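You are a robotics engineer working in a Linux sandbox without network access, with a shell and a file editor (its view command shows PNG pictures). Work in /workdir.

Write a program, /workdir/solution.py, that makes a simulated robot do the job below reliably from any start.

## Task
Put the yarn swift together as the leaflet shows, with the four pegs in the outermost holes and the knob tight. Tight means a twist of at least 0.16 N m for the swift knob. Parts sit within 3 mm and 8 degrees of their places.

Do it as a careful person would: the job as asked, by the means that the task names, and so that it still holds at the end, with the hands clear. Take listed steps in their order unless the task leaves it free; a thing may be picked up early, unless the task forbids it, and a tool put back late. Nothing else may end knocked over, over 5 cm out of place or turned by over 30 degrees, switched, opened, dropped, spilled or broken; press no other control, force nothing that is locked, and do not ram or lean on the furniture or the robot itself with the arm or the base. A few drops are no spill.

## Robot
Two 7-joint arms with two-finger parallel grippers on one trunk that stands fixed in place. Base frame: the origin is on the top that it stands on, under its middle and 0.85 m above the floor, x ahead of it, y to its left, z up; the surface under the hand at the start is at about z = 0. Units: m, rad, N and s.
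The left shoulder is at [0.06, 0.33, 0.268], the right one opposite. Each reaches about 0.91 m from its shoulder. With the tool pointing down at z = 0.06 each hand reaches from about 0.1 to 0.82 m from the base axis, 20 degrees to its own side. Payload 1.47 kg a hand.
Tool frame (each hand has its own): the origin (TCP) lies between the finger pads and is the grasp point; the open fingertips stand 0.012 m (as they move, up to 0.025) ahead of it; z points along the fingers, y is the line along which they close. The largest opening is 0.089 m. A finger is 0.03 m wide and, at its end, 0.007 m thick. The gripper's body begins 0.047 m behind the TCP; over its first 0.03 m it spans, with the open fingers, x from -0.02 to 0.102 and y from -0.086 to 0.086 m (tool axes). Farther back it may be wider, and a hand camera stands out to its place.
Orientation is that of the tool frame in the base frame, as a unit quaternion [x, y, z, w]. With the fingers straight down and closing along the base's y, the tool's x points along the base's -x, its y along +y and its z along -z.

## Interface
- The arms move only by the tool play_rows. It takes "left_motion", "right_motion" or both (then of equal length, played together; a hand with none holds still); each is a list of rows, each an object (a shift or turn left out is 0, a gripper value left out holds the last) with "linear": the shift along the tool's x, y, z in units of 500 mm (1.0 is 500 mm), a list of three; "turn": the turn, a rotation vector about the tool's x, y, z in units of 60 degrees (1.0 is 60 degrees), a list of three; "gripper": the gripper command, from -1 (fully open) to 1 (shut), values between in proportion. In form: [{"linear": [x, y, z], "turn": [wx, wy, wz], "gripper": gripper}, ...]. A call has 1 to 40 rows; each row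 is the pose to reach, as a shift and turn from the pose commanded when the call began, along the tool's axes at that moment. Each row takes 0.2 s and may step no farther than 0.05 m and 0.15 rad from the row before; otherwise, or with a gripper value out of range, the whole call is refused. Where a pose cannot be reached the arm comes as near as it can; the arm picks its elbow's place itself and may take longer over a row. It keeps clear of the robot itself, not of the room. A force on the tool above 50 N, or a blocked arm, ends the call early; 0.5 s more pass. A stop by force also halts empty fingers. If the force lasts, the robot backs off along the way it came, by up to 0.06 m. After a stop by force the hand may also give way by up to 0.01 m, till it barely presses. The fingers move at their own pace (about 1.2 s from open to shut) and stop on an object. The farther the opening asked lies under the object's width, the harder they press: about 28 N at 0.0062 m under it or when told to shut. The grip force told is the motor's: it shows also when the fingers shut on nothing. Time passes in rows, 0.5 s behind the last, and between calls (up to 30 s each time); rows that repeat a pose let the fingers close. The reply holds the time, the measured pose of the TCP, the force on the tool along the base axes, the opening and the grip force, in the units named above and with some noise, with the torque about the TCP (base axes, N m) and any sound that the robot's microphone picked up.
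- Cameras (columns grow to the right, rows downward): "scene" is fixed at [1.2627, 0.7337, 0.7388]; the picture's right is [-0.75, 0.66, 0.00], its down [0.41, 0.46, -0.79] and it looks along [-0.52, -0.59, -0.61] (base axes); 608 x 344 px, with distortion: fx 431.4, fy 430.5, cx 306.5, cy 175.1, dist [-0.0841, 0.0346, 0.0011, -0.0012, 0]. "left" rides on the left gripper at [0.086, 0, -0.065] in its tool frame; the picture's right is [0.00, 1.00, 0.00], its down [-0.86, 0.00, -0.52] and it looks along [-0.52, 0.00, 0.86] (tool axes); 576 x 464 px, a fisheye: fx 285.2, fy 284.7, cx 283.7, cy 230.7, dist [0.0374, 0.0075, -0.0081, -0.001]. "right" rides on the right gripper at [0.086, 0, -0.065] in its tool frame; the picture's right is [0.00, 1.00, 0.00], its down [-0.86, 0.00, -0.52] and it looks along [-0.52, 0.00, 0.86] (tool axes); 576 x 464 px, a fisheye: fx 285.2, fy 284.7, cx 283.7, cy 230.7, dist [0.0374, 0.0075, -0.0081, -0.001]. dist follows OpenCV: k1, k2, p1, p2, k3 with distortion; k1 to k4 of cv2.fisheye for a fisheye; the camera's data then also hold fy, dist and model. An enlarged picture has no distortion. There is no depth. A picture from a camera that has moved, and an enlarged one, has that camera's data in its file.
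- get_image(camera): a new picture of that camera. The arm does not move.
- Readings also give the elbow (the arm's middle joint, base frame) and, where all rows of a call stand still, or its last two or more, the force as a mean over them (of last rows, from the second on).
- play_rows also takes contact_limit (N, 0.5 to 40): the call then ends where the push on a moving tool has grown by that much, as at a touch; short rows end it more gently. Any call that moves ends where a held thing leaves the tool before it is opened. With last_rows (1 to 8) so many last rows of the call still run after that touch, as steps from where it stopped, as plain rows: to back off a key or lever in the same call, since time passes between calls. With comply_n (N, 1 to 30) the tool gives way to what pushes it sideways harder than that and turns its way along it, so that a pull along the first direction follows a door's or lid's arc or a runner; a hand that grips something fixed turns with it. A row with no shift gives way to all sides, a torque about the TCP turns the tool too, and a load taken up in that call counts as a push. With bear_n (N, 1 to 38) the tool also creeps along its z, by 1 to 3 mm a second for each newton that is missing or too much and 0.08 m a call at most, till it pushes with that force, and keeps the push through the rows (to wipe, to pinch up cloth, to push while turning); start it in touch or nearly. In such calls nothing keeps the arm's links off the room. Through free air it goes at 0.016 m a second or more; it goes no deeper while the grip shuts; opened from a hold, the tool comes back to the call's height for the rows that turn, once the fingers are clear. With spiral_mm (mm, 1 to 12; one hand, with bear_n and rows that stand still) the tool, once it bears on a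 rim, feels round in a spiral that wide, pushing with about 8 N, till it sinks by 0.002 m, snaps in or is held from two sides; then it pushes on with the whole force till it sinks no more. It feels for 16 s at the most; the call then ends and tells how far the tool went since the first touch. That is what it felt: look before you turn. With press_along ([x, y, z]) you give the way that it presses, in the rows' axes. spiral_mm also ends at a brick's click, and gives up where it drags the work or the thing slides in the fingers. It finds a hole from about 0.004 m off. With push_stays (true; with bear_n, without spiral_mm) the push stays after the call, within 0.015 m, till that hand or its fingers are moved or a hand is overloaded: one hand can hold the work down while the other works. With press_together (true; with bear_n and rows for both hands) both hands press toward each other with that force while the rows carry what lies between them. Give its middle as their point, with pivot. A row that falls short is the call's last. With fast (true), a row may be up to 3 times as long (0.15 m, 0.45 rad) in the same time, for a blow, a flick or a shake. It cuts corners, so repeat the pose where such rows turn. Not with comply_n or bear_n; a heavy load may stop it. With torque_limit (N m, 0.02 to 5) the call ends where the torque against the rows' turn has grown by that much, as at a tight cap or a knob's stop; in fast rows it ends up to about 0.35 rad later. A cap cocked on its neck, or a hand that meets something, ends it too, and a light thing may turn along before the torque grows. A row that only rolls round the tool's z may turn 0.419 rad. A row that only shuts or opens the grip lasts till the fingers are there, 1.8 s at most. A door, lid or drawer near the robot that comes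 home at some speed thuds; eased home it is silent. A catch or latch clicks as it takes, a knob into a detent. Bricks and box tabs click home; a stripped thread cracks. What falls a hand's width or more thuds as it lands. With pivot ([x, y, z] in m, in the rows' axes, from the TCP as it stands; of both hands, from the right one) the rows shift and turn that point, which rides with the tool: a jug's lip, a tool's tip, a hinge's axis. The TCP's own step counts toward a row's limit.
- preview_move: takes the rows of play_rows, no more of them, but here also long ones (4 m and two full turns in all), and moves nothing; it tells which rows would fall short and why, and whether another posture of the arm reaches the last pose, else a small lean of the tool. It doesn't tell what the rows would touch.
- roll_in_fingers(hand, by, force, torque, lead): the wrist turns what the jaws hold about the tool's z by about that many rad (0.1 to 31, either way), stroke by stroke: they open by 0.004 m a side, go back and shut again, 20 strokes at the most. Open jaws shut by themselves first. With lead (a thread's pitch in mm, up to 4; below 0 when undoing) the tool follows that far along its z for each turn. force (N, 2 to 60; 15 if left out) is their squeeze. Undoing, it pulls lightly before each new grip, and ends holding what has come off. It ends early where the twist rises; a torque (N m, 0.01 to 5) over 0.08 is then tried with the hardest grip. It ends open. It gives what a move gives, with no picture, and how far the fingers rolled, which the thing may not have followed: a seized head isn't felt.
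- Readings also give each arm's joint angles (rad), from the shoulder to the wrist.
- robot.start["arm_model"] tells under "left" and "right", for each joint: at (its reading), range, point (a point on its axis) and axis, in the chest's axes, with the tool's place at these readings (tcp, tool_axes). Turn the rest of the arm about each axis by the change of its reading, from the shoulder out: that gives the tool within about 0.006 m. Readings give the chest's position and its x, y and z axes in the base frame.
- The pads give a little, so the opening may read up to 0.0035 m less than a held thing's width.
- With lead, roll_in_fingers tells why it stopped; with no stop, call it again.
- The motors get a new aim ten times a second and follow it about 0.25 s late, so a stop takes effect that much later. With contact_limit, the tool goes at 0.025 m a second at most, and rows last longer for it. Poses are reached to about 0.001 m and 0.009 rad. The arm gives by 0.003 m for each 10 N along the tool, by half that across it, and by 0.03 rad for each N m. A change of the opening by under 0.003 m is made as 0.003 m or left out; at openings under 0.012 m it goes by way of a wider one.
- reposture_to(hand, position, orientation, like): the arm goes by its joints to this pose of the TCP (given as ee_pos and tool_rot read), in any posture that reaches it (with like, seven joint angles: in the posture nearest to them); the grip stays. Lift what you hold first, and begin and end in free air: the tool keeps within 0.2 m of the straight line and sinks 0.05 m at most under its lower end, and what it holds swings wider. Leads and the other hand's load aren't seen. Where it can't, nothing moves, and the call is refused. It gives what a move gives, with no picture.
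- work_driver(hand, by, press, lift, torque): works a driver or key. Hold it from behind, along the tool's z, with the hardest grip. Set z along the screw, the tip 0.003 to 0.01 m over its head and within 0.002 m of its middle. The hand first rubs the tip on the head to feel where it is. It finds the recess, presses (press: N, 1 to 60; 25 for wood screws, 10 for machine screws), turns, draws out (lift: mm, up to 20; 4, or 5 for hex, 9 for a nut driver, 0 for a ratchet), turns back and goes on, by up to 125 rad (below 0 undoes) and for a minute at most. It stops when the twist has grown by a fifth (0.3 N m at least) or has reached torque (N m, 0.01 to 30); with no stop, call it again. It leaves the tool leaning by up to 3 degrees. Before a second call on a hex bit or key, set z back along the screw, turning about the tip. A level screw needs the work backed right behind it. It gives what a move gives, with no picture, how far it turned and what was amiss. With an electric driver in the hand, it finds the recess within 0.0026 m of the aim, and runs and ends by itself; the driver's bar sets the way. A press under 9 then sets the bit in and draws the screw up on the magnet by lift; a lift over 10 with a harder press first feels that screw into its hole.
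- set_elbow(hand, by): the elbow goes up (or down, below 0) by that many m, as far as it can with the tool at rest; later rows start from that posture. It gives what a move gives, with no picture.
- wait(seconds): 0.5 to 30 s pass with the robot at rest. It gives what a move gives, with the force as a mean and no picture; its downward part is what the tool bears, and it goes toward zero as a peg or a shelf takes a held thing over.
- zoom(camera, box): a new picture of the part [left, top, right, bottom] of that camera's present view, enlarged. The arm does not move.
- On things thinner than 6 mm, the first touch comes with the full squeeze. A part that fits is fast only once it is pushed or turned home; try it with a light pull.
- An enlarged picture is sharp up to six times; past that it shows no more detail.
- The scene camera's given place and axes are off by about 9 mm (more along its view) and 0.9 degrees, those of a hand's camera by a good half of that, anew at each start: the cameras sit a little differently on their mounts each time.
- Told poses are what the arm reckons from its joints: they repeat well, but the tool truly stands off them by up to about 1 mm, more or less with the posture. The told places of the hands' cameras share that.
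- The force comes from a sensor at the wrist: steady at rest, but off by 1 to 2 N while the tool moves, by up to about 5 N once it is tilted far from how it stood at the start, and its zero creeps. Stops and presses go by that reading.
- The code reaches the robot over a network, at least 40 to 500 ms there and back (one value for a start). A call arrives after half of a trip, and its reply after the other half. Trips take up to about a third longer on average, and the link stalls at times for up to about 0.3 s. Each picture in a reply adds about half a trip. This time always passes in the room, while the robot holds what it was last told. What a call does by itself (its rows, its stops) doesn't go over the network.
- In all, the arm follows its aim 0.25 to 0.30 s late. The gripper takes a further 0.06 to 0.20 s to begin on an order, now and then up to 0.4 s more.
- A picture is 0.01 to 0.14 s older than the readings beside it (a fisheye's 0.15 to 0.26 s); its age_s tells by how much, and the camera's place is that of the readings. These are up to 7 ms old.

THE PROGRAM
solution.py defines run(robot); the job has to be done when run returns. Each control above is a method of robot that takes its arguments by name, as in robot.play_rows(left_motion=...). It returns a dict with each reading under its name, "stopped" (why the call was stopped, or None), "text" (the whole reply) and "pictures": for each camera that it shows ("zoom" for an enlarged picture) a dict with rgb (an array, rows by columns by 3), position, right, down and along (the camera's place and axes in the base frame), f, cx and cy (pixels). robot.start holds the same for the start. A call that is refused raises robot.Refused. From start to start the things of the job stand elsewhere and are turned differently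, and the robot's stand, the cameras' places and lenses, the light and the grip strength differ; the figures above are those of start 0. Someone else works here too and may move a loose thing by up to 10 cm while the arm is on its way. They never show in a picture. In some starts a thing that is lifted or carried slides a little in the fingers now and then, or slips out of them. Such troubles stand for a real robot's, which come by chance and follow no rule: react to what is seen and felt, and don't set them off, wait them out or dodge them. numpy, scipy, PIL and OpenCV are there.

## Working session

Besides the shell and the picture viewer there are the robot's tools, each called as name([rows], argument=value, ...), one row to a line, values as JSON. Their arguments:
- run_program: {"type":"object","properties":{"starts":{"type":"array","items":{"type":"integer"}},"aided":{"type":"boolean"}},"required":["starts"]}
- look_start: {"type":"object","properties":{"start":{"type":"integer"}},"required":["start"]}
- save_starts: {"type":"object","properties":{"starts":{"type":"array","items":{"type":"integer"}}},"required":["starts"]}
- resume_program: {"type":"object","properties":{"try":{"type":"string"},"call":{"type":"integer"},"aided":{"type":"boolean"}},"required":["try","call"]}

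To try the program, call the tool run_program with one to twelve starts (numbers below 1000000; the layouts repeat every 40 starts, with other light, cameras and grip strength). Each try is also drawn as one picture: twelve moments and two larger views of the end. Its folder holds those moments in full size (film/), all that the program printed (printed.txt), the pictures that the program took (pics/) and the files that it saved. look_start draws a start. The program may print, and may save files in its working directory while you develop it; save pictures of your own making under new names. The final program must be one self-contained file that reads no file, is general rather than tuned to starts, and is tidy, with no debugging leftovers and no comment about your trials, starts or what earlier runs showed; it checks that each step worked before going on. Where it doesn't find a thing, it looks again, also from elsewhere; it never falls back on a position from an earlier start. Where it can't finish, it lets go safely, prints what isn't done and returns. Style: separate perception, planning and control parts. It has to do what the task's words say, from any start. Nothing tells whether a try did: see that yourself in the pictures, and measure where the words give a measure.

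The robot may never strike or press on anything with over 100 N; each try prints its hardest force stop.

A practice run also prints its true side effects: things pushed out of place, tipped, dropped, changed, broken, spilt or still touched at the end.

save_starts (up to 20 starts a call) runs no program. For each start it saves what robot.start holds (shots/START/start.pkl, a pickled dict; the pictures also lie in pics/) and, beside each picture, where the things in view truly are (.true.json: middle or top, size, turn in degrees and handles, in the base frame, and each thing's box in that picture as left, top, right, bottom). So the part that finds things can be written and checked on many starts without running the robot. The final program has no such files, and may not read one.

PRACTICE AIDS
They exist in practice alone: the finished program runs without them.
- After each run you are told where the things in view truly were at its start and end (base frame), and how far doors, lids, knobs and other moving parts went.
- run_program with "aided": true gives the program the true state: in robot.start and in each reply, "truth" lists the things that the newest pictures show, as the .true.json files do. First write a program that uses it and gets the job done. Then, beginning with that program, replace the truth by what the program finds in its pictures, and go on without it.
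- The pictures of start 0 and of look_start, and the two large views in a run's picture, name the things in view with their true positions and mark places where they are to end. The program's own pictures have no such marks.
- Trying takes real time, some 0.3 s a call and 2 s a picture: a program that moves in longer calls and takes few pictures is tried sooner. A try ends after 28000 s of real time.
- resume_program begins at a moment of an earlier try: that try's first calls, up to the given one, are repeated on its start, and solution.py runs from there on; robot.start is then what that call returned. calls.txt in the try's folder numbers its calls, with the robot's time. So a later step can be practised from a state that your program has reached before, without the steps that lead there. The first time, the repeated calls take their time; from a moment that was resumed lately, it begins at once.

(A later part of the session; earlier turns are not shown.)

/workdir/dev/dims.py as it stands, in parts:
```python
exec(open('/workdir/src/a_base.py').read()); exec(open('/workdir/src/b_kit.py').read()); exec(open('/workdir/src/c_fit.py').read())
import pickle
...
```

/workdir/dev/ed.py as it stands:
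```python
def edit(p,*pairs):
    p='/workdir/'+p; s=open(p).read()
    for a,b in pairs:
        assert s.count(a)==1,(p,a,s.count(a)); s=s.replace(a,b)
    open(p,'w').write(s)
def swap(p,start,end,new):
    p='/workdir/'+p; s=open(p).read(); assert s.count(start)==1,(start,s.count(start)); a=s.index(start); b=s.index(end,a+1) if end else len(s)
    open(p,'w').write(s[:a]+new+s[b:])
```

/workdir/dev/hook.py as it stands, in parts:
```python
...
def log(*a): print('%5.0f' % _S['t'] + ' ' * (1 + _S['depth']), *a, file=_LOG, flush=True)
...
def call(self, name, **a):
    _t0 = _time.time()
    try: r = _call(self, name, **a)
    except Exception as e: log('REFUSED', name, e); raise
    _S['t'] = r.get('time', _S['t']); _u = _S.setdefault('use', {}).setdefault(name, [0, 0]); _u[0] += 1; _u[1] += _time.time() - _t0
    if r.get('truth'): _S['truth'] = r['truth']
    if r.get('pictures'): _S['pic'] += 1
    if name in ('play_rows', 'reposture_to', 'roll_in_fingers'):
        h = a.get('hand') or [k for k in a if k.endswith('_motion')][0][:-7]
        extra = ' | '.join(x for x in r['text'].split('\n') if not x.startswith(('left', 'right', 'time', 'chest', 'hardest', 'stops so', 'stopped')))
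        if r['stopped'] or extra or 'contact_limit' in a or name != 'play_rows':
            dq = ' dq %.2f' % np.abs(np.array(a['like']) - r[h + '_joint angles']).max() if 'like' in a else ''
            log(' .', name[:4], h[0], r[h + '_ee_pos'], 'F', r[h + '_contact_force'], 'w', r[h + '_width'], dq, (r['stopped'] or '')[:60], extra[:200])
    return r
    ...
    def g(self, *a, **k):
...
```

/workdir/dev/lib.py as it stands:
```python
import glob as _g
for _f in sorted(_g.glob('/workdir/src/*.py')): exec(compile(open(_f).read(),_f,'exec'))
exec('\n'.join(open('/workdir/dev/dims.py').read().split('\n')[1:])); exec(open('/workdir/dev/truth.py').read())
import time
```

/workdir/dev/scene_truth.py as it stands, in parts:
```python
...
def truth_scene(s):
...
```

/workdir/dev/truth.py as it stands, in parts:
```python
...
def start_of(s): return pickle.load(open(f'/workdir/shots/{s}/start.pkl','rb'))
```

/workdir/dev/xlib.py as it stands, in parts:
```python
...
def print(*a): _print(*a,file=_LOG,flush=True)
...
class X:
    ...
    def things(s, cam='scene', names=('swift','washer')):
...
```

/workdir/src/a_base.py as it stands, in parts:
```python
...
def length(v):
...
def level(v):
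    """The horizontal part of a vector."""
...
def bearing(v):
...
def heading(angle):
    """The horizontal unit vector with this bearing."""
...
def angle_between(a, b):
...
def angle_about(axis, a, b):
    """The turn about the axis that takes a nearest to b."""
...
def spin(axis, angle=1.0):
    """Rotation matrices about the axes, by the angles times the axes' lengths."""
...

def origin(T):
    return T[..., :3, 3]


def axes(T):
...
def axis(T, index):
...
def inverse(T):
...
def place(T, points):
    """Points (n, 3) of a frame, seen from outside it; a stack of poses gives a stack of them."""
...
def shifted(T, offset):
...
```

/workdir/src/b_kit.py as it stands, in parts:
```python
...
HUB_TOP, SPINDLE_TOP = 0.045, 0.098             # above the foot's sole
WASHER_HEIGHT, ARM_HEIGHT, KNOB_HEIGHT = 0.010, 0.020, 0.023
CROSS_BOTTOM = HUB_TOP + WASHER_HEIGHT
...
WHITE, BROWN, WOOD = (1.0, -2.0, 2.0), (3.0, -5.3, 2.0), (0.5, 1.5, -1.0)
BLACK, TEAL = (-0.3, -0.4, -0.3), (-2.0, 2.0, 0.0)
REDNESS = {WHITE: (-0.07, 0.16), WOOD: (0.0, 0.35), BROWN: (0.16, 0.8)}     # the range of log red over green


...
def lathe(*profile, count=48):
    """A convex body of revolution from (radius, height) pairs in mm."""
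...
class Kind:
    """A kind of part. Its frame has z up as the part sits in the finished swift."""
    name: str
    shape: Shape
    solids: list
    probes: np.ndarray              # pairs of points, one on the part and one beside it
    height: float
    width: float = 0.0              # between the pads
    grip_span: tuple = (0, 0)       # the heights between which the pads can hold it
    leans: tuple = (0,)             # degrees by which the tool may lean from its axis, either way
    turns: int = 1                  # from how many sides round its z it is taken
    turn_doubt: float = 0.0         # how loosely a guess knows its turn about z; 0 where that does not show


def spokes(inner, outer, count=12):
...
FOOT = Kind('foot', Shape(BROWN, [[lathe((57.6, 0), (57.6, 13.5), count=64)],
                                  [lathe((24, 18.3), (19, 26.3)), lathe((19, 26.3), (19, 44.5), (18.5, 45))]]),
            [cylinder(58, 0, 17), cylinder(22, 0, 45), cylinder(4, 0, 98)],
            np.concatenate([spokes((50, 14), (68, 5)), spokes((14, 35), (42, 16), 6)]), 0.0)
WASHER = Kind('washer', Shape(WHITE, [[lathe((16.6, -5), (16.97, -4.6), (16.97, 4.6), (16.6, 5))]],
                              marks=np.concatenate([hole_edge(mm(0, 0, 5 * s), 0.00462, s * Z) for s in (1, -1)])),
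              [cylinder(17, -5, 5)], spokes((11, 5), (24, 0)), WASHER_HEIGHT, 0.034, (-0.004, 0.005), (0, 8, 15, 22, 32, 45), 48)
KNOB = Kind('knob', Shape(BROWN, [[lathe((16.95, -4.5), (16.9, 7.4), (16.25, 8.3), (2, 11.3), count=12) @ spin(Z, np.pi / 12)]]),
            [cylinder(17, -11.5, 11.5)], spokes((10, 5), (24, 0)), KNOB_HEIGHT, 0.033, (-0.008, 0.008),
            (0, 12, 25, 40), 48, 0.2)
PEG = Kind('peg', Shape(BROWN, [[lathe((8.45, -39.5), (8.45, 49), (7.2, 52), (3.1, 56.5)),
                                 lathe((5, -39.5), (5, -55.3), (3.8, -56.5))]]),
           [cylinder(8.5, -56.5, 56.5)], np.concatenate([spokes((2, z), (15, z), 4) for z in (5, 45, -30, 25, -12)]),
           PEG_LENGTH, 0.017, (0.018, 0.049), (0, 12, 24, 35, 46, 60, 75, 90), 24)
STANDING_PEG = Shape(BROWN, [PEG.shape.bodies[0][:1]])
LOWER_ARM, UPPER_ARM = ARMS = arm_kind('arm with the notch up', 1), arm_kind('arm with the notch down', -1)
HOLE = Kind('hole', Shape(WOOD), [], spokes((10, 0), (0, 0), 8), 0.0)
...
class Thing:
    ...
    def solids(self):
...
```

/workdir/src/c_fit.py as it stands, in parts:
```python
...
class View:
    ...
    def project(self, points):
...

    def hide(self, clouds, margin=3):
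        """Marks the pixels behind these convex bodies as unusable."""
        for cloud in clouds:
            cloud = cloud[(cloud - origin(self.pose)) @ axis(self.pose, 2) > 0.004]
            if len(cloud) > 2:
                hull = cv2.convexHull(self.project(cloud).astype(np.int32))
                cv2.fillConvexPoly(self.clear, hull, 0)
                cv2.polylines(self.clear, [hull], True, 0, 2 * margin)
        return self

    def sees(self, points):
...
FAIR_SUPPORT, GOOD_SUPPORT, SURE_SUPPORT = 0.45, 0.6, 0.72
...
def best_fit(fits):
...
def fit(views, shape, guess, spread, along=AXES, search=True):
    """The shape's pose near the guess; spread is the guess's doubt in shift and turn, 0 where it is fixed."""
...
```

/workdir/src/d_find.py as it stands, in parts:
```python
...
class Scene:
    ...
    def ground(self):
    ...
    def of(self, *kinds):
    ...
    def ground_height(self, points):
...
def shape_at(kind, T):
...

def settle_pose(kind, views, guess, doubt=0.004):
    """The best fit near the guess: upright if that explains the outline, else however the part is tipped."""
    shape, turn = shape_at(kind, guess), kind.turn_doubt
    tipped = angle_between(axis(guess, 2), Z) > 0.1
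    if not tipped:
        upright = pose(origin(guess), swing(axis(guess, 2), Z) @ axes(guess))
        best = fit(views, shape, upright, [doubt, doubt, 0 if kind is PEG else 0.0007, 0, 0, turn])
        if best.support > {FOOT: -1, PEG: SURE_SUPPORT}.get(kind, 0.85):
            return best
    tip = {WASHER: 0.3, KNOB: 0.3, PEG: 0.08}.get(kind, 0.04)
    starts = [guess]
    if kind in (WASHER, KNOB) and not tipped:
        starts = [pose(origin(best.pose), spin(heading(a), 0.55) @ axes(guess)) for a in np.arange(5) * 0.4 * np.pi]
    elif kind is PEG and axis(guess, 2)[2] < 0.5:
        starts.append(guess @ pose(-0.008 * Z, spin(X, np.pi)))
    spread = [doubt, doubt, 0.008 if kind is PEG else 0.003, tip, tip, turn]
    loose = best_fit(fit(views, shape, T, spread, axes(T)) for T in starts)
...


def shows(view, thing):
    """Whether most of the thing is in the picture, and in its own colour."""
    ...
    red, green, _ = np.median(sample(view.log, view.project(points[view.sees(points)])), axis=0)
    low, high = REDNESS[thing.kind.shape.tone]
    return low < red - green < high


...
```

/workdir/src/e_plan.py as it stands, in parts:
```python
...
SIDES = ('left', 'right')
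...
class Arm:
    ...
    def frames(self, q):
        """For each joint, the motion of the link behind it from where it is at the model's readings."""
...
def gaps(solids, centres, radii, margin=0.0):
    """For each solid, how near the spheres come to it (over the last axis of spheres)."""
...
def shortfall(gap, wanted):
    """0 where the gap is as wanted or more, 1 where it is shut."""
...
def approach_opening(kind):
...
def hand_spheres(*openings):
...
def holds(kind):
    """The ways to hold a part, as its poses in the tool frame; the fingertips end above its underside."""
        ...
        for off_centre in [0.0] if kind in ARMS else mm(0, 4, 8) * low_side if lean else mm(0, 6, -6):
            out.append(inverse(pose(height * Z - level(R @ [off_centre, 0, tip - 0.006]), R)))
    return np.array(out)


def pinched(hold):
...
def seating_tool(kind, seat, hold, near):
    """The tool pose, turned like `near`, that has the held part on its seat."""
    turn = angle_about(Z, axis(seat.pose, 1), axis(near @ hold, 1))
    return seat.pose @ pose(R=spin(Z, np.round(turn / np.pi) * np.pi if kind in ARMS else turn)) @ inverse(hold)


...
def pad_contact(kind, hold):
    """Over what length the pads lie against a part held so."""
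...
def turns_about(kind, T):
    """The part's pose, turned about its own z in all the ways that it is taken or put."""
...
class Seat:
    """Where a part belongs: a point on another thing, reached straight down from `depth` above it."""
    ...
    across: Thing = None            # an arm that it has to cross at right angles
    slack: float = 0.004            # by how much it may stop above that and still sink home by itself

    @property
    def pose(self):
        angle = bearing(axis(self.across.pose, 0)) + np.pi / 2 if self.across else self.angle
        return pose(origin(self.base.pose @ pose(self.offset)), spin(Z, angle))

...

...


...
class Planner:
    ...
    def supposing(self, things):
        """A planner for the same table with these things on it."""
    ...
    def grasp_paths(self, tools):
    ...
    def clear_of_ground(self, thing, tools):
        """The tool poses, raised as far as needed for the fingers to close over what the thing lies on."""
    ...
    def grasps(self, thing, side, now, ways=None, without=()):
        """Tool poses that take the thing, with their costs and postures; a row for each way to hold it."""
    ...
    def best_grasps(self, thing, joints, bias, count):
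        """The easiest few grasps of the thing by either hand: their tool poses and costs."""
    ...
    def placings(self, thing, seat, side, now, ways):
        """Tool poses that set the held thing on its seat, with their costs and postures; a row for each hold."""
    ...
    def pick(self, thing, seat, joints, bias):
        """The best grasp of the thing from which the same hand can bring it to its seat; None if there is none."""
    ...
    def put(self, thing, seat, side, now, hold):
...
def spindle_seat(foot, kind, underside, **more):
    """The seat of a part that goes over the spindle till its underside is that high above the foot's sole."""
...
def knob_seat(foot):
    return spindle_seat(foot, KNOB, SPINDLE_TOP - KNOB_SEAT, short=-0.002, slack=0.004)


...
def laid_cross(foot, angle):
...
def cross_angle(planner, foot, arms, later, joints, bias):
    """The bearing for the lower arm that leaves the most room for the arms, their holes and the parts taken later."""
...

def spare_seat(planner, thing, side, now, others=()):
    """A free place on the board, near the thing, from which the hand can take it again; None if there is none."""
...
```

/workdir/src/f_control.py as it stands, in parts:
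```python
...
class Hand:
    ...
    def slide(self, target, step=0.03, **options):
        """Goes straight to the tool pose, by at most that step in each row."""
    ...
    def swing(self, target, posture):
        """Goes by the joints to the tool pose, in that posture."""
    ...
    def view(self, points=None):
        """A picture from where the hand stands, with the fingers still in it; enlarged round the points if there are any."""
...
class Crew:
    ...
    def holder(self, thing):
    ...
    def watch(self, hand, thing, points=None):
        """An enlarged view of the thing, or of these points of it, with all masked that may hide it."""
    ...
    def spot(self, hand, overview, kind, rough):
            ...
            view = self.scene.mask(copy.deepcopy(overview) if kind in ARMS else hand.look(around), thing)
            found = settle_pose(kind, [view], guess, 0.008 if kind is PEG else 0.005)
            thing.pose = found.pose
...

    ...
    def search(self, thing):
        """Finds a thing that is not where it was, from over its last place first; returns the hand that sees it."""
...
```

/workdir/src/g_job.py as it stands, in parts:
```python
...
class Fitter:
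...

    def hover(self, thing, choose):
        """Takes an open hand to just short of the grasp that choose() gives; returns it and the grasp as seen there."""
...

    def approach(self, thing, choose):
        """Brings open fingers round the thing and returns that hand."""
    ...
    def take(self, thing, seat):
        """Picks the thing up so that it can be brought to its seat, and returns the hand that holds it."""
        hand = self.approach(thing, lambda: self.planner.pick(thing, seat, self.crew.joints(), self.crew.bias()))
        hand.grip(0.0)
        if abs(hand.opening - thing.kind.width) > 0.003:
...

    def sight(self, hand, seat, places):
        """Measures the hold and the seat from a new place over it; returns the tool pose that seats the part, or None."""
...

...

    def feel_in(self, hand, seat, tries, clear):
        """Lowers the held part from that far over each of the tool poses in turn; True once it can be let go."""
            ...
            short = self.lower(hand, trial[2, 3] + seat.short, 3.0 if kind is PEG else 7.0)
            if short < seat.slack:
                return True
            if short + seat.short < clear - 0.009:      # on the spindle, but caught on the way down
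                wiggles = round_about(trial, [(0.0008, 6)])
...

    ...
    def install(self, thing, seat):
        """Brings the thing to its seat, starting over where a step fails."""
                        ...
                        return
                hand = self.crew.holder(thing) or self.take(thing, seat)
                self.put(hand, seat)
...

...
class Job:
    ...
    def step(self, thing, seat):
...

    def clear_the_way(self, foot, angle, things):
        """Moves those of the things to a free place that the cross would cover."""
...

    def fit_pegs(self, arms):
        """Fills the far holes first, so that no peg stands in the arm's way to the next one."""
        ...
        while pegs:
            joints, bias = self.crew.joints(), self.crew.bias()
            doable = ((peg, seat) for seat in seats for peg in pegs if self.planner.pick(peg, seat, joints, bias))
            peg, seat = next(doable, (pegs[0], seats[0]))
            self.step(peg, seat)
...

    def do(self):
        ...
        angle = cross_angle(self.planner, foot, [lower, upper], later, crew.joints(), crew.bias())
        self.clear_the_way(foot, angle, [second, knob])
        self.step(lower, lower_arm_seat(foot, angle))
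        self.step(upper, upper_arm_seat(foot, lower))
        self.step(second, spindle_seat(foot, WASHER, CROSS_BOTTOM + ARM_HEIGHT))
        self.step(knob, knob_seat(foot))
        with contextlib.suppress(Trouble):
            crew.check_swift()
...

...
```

View /workdir/m1.png

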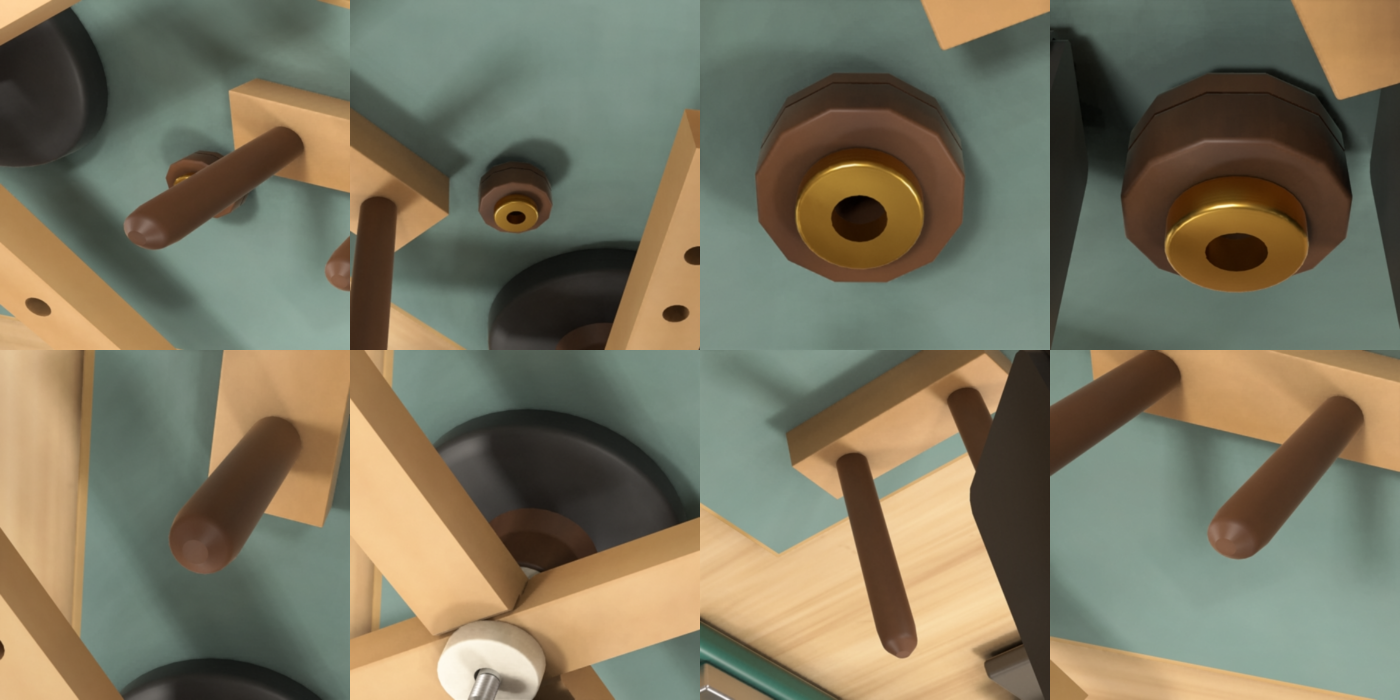

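```bash
cd /workdir && cat > /tmp/e31.py <<'E'
exec(open('/workdir/dev/ed.py').read())
edit('src/b_kit.py',
("REDNESS = {WHITE: (-0.07, 0.16), WOOD: (0.0, 0.35), BROWN: (0.16, 0.8)}     # the range of log red over green\n",""),
("    turn_doubt: float = 0.0         # how loosely a guess knows its turn about z; 0 where that does not show\n",
 "    turn_doubt: float = 0.0         # how loosely a guess knows its turn about z; 0 where that does not show\n    redness: tuple = (-1.0, 1.0)    # the range of log red over green on it\n"),
("(0, 8, 15, 22, 32, 45), 48)","(0, 8, 15, 22, 32, 45), 48,\n              redness=(-0.07, 0.16))"),
("(0, 12, 25, 40), 48, 0.2)","(0, 12, 25, 40, 50), 48, 0.2, (0.16, 1.0))\nBOSS = lathe((9.5, -11.5), (9.5, -4.5))     # the brass nut under the knob's head"),
("(0, 12, 24, 35, 46, 60, 75, 90), 24)","(0, 12, 24, 35, 46, 60, 75, 90), 24, redness=(0.16, 1.0))"))
edit('src/c_fit.py',
('''    def hide(self, clouds, margin=3):
        """Marks the pixels behind these convex bodies as unusable."""
        for cloud in clouds:
            cloud = cloud[(cloud - origin(self.pose)) @ axis(self.pose, 2) > 0.004]
            if len(cloud) > 2:
                hull = cv2.convexHull(self.project(cloud).astype(np.int32))
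                cv2.fillConvexPoly(self.clear, hull, 0)
                cv2.polylines(self.clear, [hull], True, 0, 2 * margin)
        return self
''','''    def cover(self, clouds, margin=0):
        """Which pixels these convex bodies cover."""
        covered = np.zeros(self.clear.shape, np.uint8)
        for cloud in clouds:
            cloud = cloud[(cloud - origin(self.pose)) @ axis(self.pose, 2) > 0.004]
            if len(cloud) > 2:
                hull = cv2.convexHull(self.project(cloud).astype(np.int32))
                cv2.fillConvexPoly(covered, hull, 1)
                cv2.polylines(covered, [hull], True, 1, 2 * margin)
        return covered > 0

    def hide(self, clouds):
        """Marks the pixels behind these convex bodies as unusable."""
        self.clear[self.cover(clouds, 3)] = 0
        return self
'''))
edit('src/d_find.py',("low, high = REDNESS[thing.kind.shape.tone]","low, high = thing.kind.redness"))
swap('src/d_find.py','def settle_pose(','def shows(','''def brass_mismatch(view, T):
    """The share of a knob at this pose that shows brass where it should not, or none where it should."""
    head, boss = (view.cover([place(T, cloud)]) & (view.clear > 0) for cloud in (KNOB.shape.bodies[0][0], BOSS))
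    if origin(inverse(T) @ view.pose)[2] > 0:
        boss &= ~head
    brass = view.log[..., 1] - view.log[..., 2] > 0.65
    return np.sum((brass ^ boss) & (head | boss)) / (head.sum() + 1)


def tipped_starts(kind, T):
    """The other ways in which a part may lie at that place."""
    if kind not in (WASHER, KNOB):
        return [T]
    leaning = [pose(origin(T), spin(heading(a), 0.55)) for a in np.arange(5) * 0.4 * np.pi]
    on_edge = [pose(origin(T) + (kind.width - kind.height) / 2 * Z, spin(heading(a), np.pi / 2))
               for a in np.arange(8 if kind is KNOB else 4) * np.pi / 4]
    return leaning + on_edge + [T @ FLIP] * (kind is KNOB)


def settle_pose(kind, view, guess, doubt=0.004):
    """The best fit near the guess: upright if that explains the outline, else however the part is tipped."""
    def refined(start, spread):
        found = fit([view], shape_at(kind, guess), start, [doubt, doubt, *spread, kind.turn_doubt], axes(start))
        found.support -= 1.5 * brass_mismatch(view, found.pose) if kind is KNOB else 0
        return found

    tip = {WASHER: 0.3, KNOB: 0.3, PEG: 0.08}.get(kind, 0.04)
    loose = [0.008 if kind is PEG else 0.003, tip, tip]
    if angle_between(axis(guess, 2), Z) > 0.1:
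        lying = kind is PEG and axis(guess, 2)[2] < 0.5
        return best_fit(refined(T, loose) for T in [guess] + [guess @ pose(-0.008 * Z) @ FLIP] * bool(lying))
    upright = refined(pose(origin(guess), swing(axis(guess, 2), Z) @ axes(guess)), [0.0007 * (kind is not PEG), 0, 0])
    if upright.support > {FOOT: -1, PEG: SURE_SUPPORT}.get(kind, 0.85):
        return upright
    tipped = best_fit(refined(T, loose) for T in tipped_starts(kind, upright.pose))
    return tipped if tipped.support > upright.support + 0.08 else upright


''')
edit('src/a_base.py',('''def origin(T):''','''FLIP = pose(R=np.diag([1.0, -1.0, -1.0]))      # turns a thing upside down


def origin(T):'''))
edit('src/f_control.py',("settle_pose(kind, [view], guess,","settle_pose(kind, view, guess,"))
edit('src/e_plan.py',
('''            out.append(inverse(pose(height * Z - level(R @ [off_centre, 0, tip - 0.006]), R)))
    return np.array(out)
''','''            out.append(inverse(pose(height * Z - level(R @ [off_centre, 0, tip - 0.006]), R)))
    from_below = [hold @ FLIP for hold in out if kind is KNOB and axis(hold, 2)[0] > 0.6]
    return np.array(out + from_below)
'''),
('''    turn = angle_about(Z, axis(seat.pose, 1), axis(near @ hold, 1))
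    return seat.pose @ pose(R=spin(Z, np.round(turn / np.pi) * np.pi if kind in ARMS else turn)) @ inverse(hold)
''','''    turn = angle_about(axis(seat.pose, 2), axis(seat.pose, 1), axis(near @ hold, 1))
    return seat.pose @ pose(R=spin(Z, np.round(turn / np.pi) * np.pi if kind in ARMS else turn)) @ inverse(hold)
'''),
('''    slack: float = 0.004            # by how much it may stop above that and still sink home by itself
''','''    slack: float = 0.004            # by how much it may stop above that and still sink home by itself
    tilt: float = 0.0               # about its y
'''),
("return pose(origin(self.base.pose @ pose(self.offset)), spin(Z, angle))","return pose(origin(self.base.pose @ pose(self.offset)), spin(Z, angle) @ spin(Y, self.tilt))"),
('''def spare_seat(planner, thing, side, now, others=()):''','''def free_spots(scene, thing, count):
    """Points on the board, near the thing, that have room round them; the best first."""
    spots = scene.spots(0.02, -0.025)
    low, high = (gaps(scene.solids([thing]), spots[:, None] + height * Z, 0.0).min(0) for height in (0.012, 0.07))
    cost = 20 * shortfall(low, 0.05) ** 2 + 20 * shortfall(high, 0.1) ** 2 + 3 * length(spots - origin(thing.pose))
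    cost, best = np.where(low > 0.022, cost, np.inf), []
    while len(best) < count and np.isfinite(cost.min()):
        best.append(spots[cost.argmin()])
        cost[length(spots - best[-1]) < 0.05] = np.inf
    return best


def spare_seat(planner, thing, side, now, others=()):'''))
swap('src/e_plan.py','def spare_seat(',None,'''def spare_seat(planner, thing, seat, joints, bias, in_the_way=()):
    """A free place on the board where the thing can be set down on its way to its seat; None if there is none.

    A knob that lies on its head is laid on its side there. Things in the way only count till it is set down.
    """
    tipping, rest = axis(thing.pose, 2)[2] < -0.5, [other for other in planner.scene.things if other is not thing]
    height, tilt, angles = (0.018, -1.7, np.arange(8) * np.pi / 4) if tipping else (thing.kind.height / 2, 0.0, [0.0])
    options = []
    for spot, angle in itertools.product(free_spots(planner.supposing([*rest, *in_the_way]).scene, thing, 4), angles):
        spare = Seat(Thing(HOLE, pose(spot)), height * Z, 0.0, 0.0005, angle, tilt=tilt)
        moved = Thing(thing.kind, spare.pose)
        onward = planner.supposing([moved, *rest]).pick(moved, seat, joints, bias)
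        there = onward and planner.supposing([thing, *rest]).pick(thing, spare, joints, bias)
        if there:
            options.append((there.cost + onward.cost, spare))
    return min(options, key=lambda option: option[0])[1] if options else None
''')
E
python3 /tmp/e31.py; grep -n "settle_pose\|spare_seat\|\.hide(" src/*.py
```

```text
src/d_find.py:47:        return view.hide([np.maximum(hull, [-9, -9, floor]) for hull in hulls if hull[:, 2].max() > floor + 0.001])
src/d_find.py:191:def settle_pose(kind, view, guess, doubt=0.004):
src/e_plan.py:583:def spare_seat(planner, thing, seat, joints, bias, in_the_way=()):
src/f_control.py:155:        return self.view(points).hide([place(self.tool, hull) for hull in gripper_hulls(self.opening)])
src/f_control.py:161:        return view.hide(gripper_hulls(self.opening) + [Thing(self.thing.kind, self.hold).hull()])
src/f_control.py:284:            found = settle_pose(kind, view, guess, 0.008 if kind is PEG else 0.005)
src/g_job.py:29:            before, found = thing.pose, settle_pose(kind, [self.crew.watch(hand, thing)], thing.pose, 0.003)
src/g_job.py:252:                seat = spare_seat(ahead, thing, side, self.crew.hands[side].joints, self.scene.of(*ARMS))
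```

```bash
cd /workdir && cat > /tmp/e32.py <<'E'
exec(open('/workdir/dev/ed.py').read())
edit('src/g_job.py',
("settle_pose(kind, [self.crew.watch(hand, thing)], thing.pose, 0.003)","settle_pose(kind, self.crew.watch(hand, thing), thing.pose, 0.003)"),
("        hand = self.approach(thing, lambda: self.planner.pick(thing, seat, self.crew.joints(), self.crew.bias()))\n","        hand = self.approach(thing, lambda: self.pick(thing, seat))\n"),
('''    def hover(self, thing, choose):''','''    def pick(self, thing, seat):
        return self.planner.pick(thing, seat, self.crew.joints(), self.crew.bias())

    def hover(self, thing, choose):'''),
('''    def sight(self, hand, seat, places):''','''    def fetch(self, thing, seat):
        """Takes the thing; where no one grasp brings it to its seat, it is first laid down elsewhere."""
        if thing.kind in (WASHER, KNOB) and not self.pick(thing, seat):
            spare = spare_seat(self.planner, thing, seat, self.crew.joints(), self.crew.bias())
            if spare:
                self.put(self.take(thing, spare), spare)
                self.crew.search(thing)
        return self.take(thing, seat)

    def sight(self, hand, seat, places):'''),
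('''    def feel_in(self, hand, seat, tries, clear):''','''    def is_held_sideways(self, hand):
        """Whether a small step to either side meets resistance, as it does with the spindle in the held part."""
        middle, ends = hand.tool, []
        for way in (1, -1):
            if not hand.slide(shifted(middle, way * 0.003 * axis(middle, 1)), 0.0003, contact_limit=3):
                return False
            ends.append(origin(hand.tool))
        hand.slide(pose(np.mean(ends, axis=0), axes(middle)))
        return True

    def feel_in(self, hand, seat, tries, clear):'''),
('''            if short < seat.slack:
                return True
''','''            if short < seat.slack and (not seat.shallow or self.is_held_sideways(hand)):
                return True
'''),
("hand = self.crew.holder(thing) or self.take(thing, seat)","hand = self.crew.holder(thing) or self.fetch(thing, seat)"),
('''            joints, bias = self.crew.joints(), self.crew.bias()
            doable = ((peg, seat) for seat in seats for peg in pegs if self.planner.pick(peg, seat, joints, bias))
''','''            doable = ((peg, seat) for seat in seats for peg in pegs if self.fitter.pick(peg, seat))
'''))
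swap('src/g_job.py','    def clear_the_way(','    def fit_pegs(','''    def clear_the_way(self, cross, steps):
        """Moves those things to a free place that the cross would cover; each step is a thing and its seat."""
        for thing, seat in steps:
            ahead = self.planner.supposing([other for other in self.scene.things if other.kind not in ARMS] + cross)
            joints, bias = self.crew.joints(), self.crew.bias()
            then, now = (p.best_grasps(thing, joints, bias, 1)[1].min(initial=np.inf) for p in (ahead, self.planner))
            spare = then > now + 6 and spare_seat(self.planner, thing, seat, joints, bias, cross)
            if spare:
                self.fitter.install(thing, spare)

''')
edit('src/g_job.py',
('''        self.clear_the_way(foot, angle, [second, knob])
''','''        on_top = [(second, spindle_seat(foot, WASHER, CROSS_BOTTOM + ARM_HEIGHT)), (knob, knob_seat(foot))]
        self.clear_the_way(laid_cross(foot, angle), on_top)
'''),
('''        self.step(second, spindle_seat(foot, WASHER, CROSS_BOTTOM + ARM_HEIGHT))
        self.step(knob, knob_seat(foot))
''','''        for thing, seat in on_top:
            self.step(thing, seat)
'''))
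edit('src/e_plan.py',
('''    tilt: float = 0.0               # about its y
''','''    tilt: float = 0.0               # about its y
    shallow: bool = False           # so that its height alone does not tell whether it is on
'''),
("short=-0.002, slack=0.004)","short=-0.003, slack=0.0065, shallow=True)"),
("A knob that lies on its head is laid on its side there. Things in the way only count till it is set down.","A knob that lies on its head is laid on its side there. The place also keeps away from things yet to come."),
("bias, in_the_way=()):","bias, to_come=()):"),("[*rest, *in_the_way]","[*rest, *to_come]"))
E
python3 /tmp/e32.py && cat > /tmp/t25.py <<'E'
exec(open('/workdir/dev/scene_truth.py').read())
import sys
d=lambda T:'yaw %4.0f lean %3.0f'%(np.degrees(bearing(-axis(T,0))),np.degrees(np.arcsin(axis(T,0)[2])))
rng=np.random.default_rng(1)
for s in (0,4):
    st=start_of(s); sc=truth_scene(s); P=Planner(st,sc); J={h:np.array(st[h+'_joint angles']) for h in SIDES}; bias={'left':0,'right':3}
    foot=sc.things[0]; arms=sc.of(LOWER_ARM)+sc.of(UPPER_ARM); W=sc.of(WASHER); K,=sc.of(KNOB)
    a=cross_angle(P,foot,arms,W[1:]+sc.of(KNOB)+sc.of(PEG),J,bias)
    for t,c in zip(arms,laid_cross(foot,a)): t.pose=c.pose
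    W[0].pose=spindle_seat(foot,WASHER,HUB_TOP).pose
    for i in range(8):
        while True:
            p=origin(foot.pose)+level(rng.uniform(-.17,.17,3)); p[2]=sc.ground_height(p)+.005
            if gaps(sc.solids([W[1]]),p[None],0.02).min()>0 and gaps([x for t in arms for x in t.solids()],(level(p)+.074*Z)[None],0.0).min()<.02: break
        W[1].pose=pose(p); r=P.pick(W[1],spindle_seat(foot,WASHER,.075),J,bias); print('under',p.round(3),r and (r.side,d(r.tool),round(r.cost,1)))
    W[1].pose=spindle_seat(foot,WASHER,.075).pose
    for i in range(4):
        while True:
            p=origin(foot.pose)+level(rng.uniform(-.17,.17,3)); p[2]=sc.ground_height(p)+.0115
            if gaps(sc.solids([K]),p[None],0.02).min()>0: break
        K.pose=pose(p)@FLIP; t0=time.time(); r=P.pick(K,knob_seat(foot),J,bias); g=spare_seat(P,K,knob_seat(foot),J,bias); print('flip',p.round(3),r,g and (origin(g.pose).round(3),round(g.angle,1)),'%.0fs'%(time.time()-t0))
        if g:
            r=P.pick(K,g,J,bias); q=P.put(K,g,r.side,r.posture,inverse(r.tool)@K.pose); K.pose=g.pose; r2=P.pick(K,knob_seat(foot),J,bias); q2=P.put(K,knob_seat(foot),r2.side,r2.posture,inverse(r2.tool)@K.pose)
            print('    ',r.side,d(r.tool),d(q.tool),'%.1f'%r.cost,r2.side,d(r2.tool),d(q2.tool),'%.1f'%r2.cost)
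E
python3 /tmp/t25.py
```

```text
under [0.8  0.12 0.01] None
under [0.76 0.16 0.01] None
under [0.49 0.27 0.01] None
under [0.57 0.07 0.01] None
under [0.5  0.23 0.01] None
under [0.53 0.3  0.01] ('left', 'yaw -120 lean   0', np.float64(6.1))
under [0.55 0.04 0.01] None
under [0.57 0.02 0.01] None
flip [0.72 0.3  0.02] None None 48s
flip [0.55 0.23 0.02] None None 59s
flip [0.81 0.07 0.01] None None 33s
flip [0.49 0.25 0.02] None None 66s
under [ 0.19 -0.19  0.01] None
under [ 0.36 -0.12  0.01] None
under [ 0.32 -0.34  0.01] None
under [ 0.33 -0.14  0.01] None
under [ 0.42 -0.23  0.01] None
under [ 0.48 -0.27  0.01] None
under [ 0.44 -0.28  0.01] None
under [ 0.37 -0.17  0.01] None
flip [ 0.23 -0.07  0.02] None (array([ 0.41, -0.49,  0.03]), np.float64(0.0)) 70s
     right yaw   45 lean  40 yaw -172 lean -42 12.1 right yaw  173 lean  47 yaw  105 lean -50 14.2
flip [ 0.33 -0.08  0.01] None None 54s
flip [ 0.41 -0.26  0.02] None None 84s
flip [ 0.5  -0.32  0.02] None (array([ 0.47, -0.51,  0.03]), np.float64(3.9)) 84s
     right yaw  -22 lean  40 yaw   60 lean -41 11.9 right yaw   59 lean  46 yaw  105 lean -50 10.7
```

```bash
cd /workdir && cat > /tmp/t26.py <<'E'
exec(open('/workdir/dev/scene_truth.py').read())
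s=4
st=start_of(s); sc=truth_scene(s); P=Planner(st,sc); J={h:np.array(st[h+'_joint angles']) for h in SIDES}; bias={'left':0,'right':3}
foot=sc.things[0]; arms=sc.of(LOWER_ARM)+sc.of(UPPER_ARM); W=sc.of(WASHER); K,=sc.of(KNOB)
for t,c in zip(arms,laid_cross(foot,0.)): t.pose=c.pose
sc.things=[foot,*arms,W[1]]; sc.racks=[]
for kind,h in ((WASHER,.014),(KNOB,.0205)):
  t=W[1]; t.kind=kind; t.pose=pose([.47,-.238,h])
  ways=holds(kind); frames=turns_about(kind,t.pose); tools=(frames[None]@inverse(ways)[:,None]); 
  for w,T in zip(ways,tools):
    if abs(axis(w,2)[0])<.5: continue
    T2=P.clear_of_ground(t,T); c=pad_contact(kind,inverse(T2)@t.pose); sp=hand_spheres(approach_opening(kind),kind.width)
    paths=P.grasp_paths(T2); room=np.array([gaps(sc.solids([t]),place(paths[:,i],sp[:,:3]),sp[:,3]).min(0) for i in range(6)]); fl=gaps(sc.ground(),place(T2,sp[:,:3]),sp[:,3]).min(0)
    b=room.min(0).argmax(); print(kind.name,'lean %.0f'%np.degrees(np.arcsin(axis(w,2)[0])),'raise %.1f'%((T2-T)[b,2,3]*1e3),'contact %.1f'%(c[b]*1e3),(room[:,b]*1e3).round(),'floor %.1f'%(fl[b]*1e3))
E
python3 /tmp/t26.py
```

```text
washer lean 32 raise 0.0 contact 1.2 [  0.  -4.  -4.  -3.   7. -12.] floor 10.5
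washer lean 32 raise 0.0 contact 3.0 [-14.  -1.   2.   2.   2.   2.] floor 10.5
washer lean 32 raise 0.0 contact 5.1 [-13. -12. -11. -12.  -2. -13.] floor 10.5
washer lean -32 raise 0.0 contact 1.2 [-10.  -6.  -4.  -5.  -5.  -2.] floor 10.5
washer lean -32 raise 0.0 contact 3.0 [-12.  -1.   2.   2.   2.   2.] floor 10.5
washer lean -32 raise 0.0 contact 5.1 [-13. -12. -11. -12.  -2. -13.] floor 5.3
washer lean 45 raise 0.0 contact 0.3 [  4.  -1.  -1.   5.  17. -13.] floor 10.4
washer lean 45 raise 0.0 contact 3.0 [  4.  -1.  -1.   5.  18. -13.] floor 10.4
washer lean 45 raise 0.0 contact 5.7 [  4.  -2.  -2.   2.  15. -13.] floor 10.4
washer lean -45 raise 0.0 contact 0.3 [  4.  -1.  -1.   5.  17. -13.] floor 9.6
washer lean -45 raise 0.0 contact 3.0 [  4.  -1.  -1.   5.  18. -13.] floor 9.6
washer lean -45 raise 0.0 contact 5.7 [  4.  -2.  -2.   2.  15. -13.] floor 9.6
knob lean 40 raise 0.0 contact 7.5 [-9. -3.  1.  1.  1.  1.] floor 13.0
knob lean 40 raise 0.0 contact 9.6 [-12.  -3.   1.   1.   1.   1.] floor 13.0
knob lean 40 raise 0.0 contact 12.3 [-11. -13. -12. -13.  -0. -14.] floor 13.0
knob lean -40 raise 0.0 contact 7.5 [  1.  -3.  -2.   4.  15. -13.] floor 7.1
knob lean -40 raise 0.0 contact 9.6 [  1.  -5.  -5.   1.  12. -13.] floor 8.5
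knob lean -40 raise 0.0 contact 12.3 [-11. -13. -12. -13.  -0. -14.] floor 6.7
knob lean -50 raise 0.0 contact 7.5 [-9. -2.  1.  1.  1.  1.] floor 0.9
knob lean -50 raise 0.0 contact 10.1 [-11.  -4.   1.   1.   1.   1.] floor 0.9
knob lean -50 raise 0.0 contact 13.3 [  2.  -1.  -1.   7.  20. -12.] floor 0.9
knob lean 50 raise 0.0 contact 7.5 [  2.   1.   1.   9.  22. -12.] floor 12.8
knob lean 50 raise 0.0 contact 10.1 [  2.   1.   2.   9.  23. -12.] floor 12.8
knob lean 50 raise 0.0 contact 13.3 [  2.  -1.  -1.   7.  20. -12.] floor 12.6
knob lean -40 raise 20.0 contact 15.5 [17. 30. 43. 56. 70.  1.] floor -77.0
knob lean -40 raise 20.0 contact 16.0 [17. 30. 43. 56. 70.  1.] floor -77.0
knob lean -40 raise 20.0 contact 16.0 [17. 30. 43. 56. 70.  1.] floor -77.0
knob lean -50 raise 20.0 contact 12.8 [16. 27. 39. 50. 61.  1.] floor -79.6
knob lean -50 raise 20.0 contact 14.9 [16. 27. 39. 50. 61.  1.] floor -79.6
knob lean -50 raise 20.0 contact 16.0 [16. 27. 39. 50. 61.  1.] floor -79.6
```

```bash
cd /workdir && cat > /tmp/t27.py <<'E'
exec(open('/workdir/dev/scene_truth.py').read())
s=0
st=start_of(s); sc=truth_scene(s); P=Planner(st,sc); J={h:np.array(st[h+'_joint angles']) for h in SIDES}; bias={'left':0,'right':3}
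foot=sc.things[0]; arms=sc.of(LOWER_ARM)+sc.of(UPPER_ARM); W=sc.of(WASHER); K,=sc.of(KNOB)
for t,c in zip(arms,laid_cross(foot,np.radians(45))): t.pose=c.pose
sc.things=[t for t in sc.things if t not in W]
H=holds(KNOB); L=np.degrees(np.arctan2(H[:,0,2],-H[:,2,2])).round(); print(L)
print('seat',P.placings(K,knob_seat(foot),'left',J['left'],H)[1].min(1).round(0))
for p in ([.38,.31],[.5,.33],[.65,.33],[.72,.3]):
    K.pose=pose([*p,.0205])@FLIP; print(p,'flipped grasp',P.grasps(K,'left',J['left'])[1].min(1).round(0)[-6:])
    for a in range(8):
        g=Seat(Thing(HOLE,pose([*p,.009])),.018*Z,0,.0005,a*np.pi/4,tilt=-1.7); K.pose=g.pose
        print('  ',a*45,'lay',P.placings(K,g,'left',J['left'],H[-6:])[1].min(1).round(0),'regrasp',P.grasps(K,'left',J['left'],H[15:27])[1].min(1).round(0))
E
python3 /tmp/t27.py; grep -c 'search ->' runs/01[5-8]*/log.txt
```

```text
[   0.    0.    0.   12.   12.   12.  -12.  -12.  -12.  -25.  -25.  -25.   25.   25.   25.   40.   40.   40.  -40.  -40.  -40.  -50.  -50.  -50.   50.   50.   50. -140. -140. -140. -130. -130. -130.]
seat [ 1.  1.  1.  1.  1.  1.  1.  1.  1.  2.  2.  2.  2.  2.  2.  2.  2.  2.  2.  2.  2.  3.  3.  3.  2.  2.  2. inf inf inf inf inf inf]
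[0.38, 0.31] flipped grasp [3. 3. 3. 6. 6. 5.]
   0 lay [inf inf inf inf inf inf] regrasp [inf inf inf inf inf inf 16. 16. 16. 16. 16. 15.]
   45 lay [ 3.  4. inf  2.  2.  2.] regrasp [inf inf inf 12. 15. 15.  7.  7.  7.  6.  6.  6.]
   90 lay [ 4.  4. inf  3.  3.  4.] regrasp [inf inf inf 12. inf inf  9.  9.  9.  8.  8.  7.]
   135 lay [ 5.  5. inf  4.  5.  4.] regrasp [inf inf inf inf inf inf inf inf inf inf inf inf]
   180 lay [12. 12. inf  7.  7.  7.] regrasp [inf inf inf inf inf inf inf inf inf inf inf inf]
   225 lay [ 4.  6. inf  3.  3.  7.] regrasp [inf inf inf 11. 11. 10.  6.  6.  6.  6.  6.  6.]
   270 lay [ 6. inf inf  2.  2.  4.] regrasp [inf inf inf 11. 11. 11.  6.  6.  6.  7.  7.  6.]
   315 lay [inf inf inf inf inf inf] regrasp [inf inf inf 11. 11. 11.  7.  7.  7.  7.  7.  7.]
[0.5, 0.33] flipped grasp [inf inf inf inf inf inf]
   0 lay [inf inf inf inf inf inf] regrasp [inf inf inf inf inf inf inf inf inf inf inf inf]
   45 lay [inf inf inf inf inf inf] regrasp [inf inf inf inf inf inf inf inf inf inf inf inf]
   90 lay [ 7. inf inf  7. inf inf] regrasp [inf inf inf inf inf inf inf inf inf inf inf inf]
   135 lay [ 4.  4. inf  4.  3.  4.] regrasp [inf inf inf inf inf inf inf inf inf inf inf inf]
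   180 lay [ 5.  7. inf  4.  4.  4.] regrasp [inf inf inf inf inf inf inf inf inf inf inf inf]
   225 lay [inf inf inf inf inf inf] regrasp [inf inf inf inf inf inf inf inf inf inf inf inf]
   270 lay [inf inf inf inf inf inf] regrasp [inf inf inf inf inf inf inf inf inf inf inf inf]
   315 lay [inf inf inf inf inf inf] regrasp [inf inf inf 19. inf inf inf inf inf inf inf inf]
[0.65, 0.33] flipped grasp [4. 3. 3. 6. 6. 5.]
   0 lay [inf inf inf inf inf inf] regrasp [inf inf inf inf inf inf inf inf inf inf inf inf]
   45 lay [inf inf inf  4.  4. inf] regrasp [inf inf inf inf inf inf inf inf inf inf inf inf]
   90 lay [ 5.  5. inf  3.  4.  4.] regrasp [inf inf inf inf inf inf inf inf inf inf inf inf]
   135 lay [ 3.  4. inf  3.  3.  3.] regrasp [inf inf inf inf inf inf inf inf inf inf inf inf]
   180 lay [inf inf inf inf inf inf] regrasp [inf inf inf inf inf inf inf inf inf inf inf inf]
   225 lay [inf inf inf inf inf inf] regrasp [inf inf inf inf inf inf inf inf inf inf inf inf]
   270 lay [inf inf inf inf inf inf] regrasp [inf inf inf 10. 10. 10.  7.  7.  7.  7.  7.  7.]
   315 lay [inf inf inf inf inf inf] regrasp [inf inf inf 10. 10. 10.  5.  5.  5.  6.  6.  6.]
[0.72, 0.3] flipped grasp [inf inf inf  8. inf inf]
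   0 lay [inf inf inf inf inf inf] regrasp [inf inf inf inf inf inf inf inf inf inf inf inf]
   45 lay [inf inf inf inf inf inf] regrasp [inf inf inf inf inf inf inf inf inf inf inf inf]
   90 lay [inf inf inf inf inf inf] regrasp [inf inf inf inf inf inf inf inf inf inf inf inf]
   135 lay [ 3.  3. inf  3.  3.  3.] regrasp [inf inf inf inf inf inf inf inf inf inf inf inf]
   180 lay [inf inf inf inf inf inf] regrasp [inf inf inf inf inf inf inf inf inf inf inf inf]
   225 lay [inf inf inf inf inf inf] regrasp [inf inf inf inf inf inf inf inf inf inf inf inf]
   270 lay [inf inf inf inf inf inf] regrasp [inf inf inf inf inf inf inf inf inf inf inf inf]
   315 lay [inf inf inf inf inf inf] regrasp [inf inf inf  9.  9.  9.  5.  5.  5.  5.  5.  5.]
runs/015_start17/log.txt:0
runs/015_start20/log.txt:0
runs/015_start5/log.txt:0
runs/016_start0/log.txt:2
runs/017_start0/log.txt:0
runs/017_start3/log.txt:0
runs/018_start0/log.txt:0
runs/018_start2/log.txt:0
runs/018_start25/log.txt:9
runs/018_start28/log.txt:0
runs/018_start4/log.txt:3
runs/018_start8/log.txt:0
```

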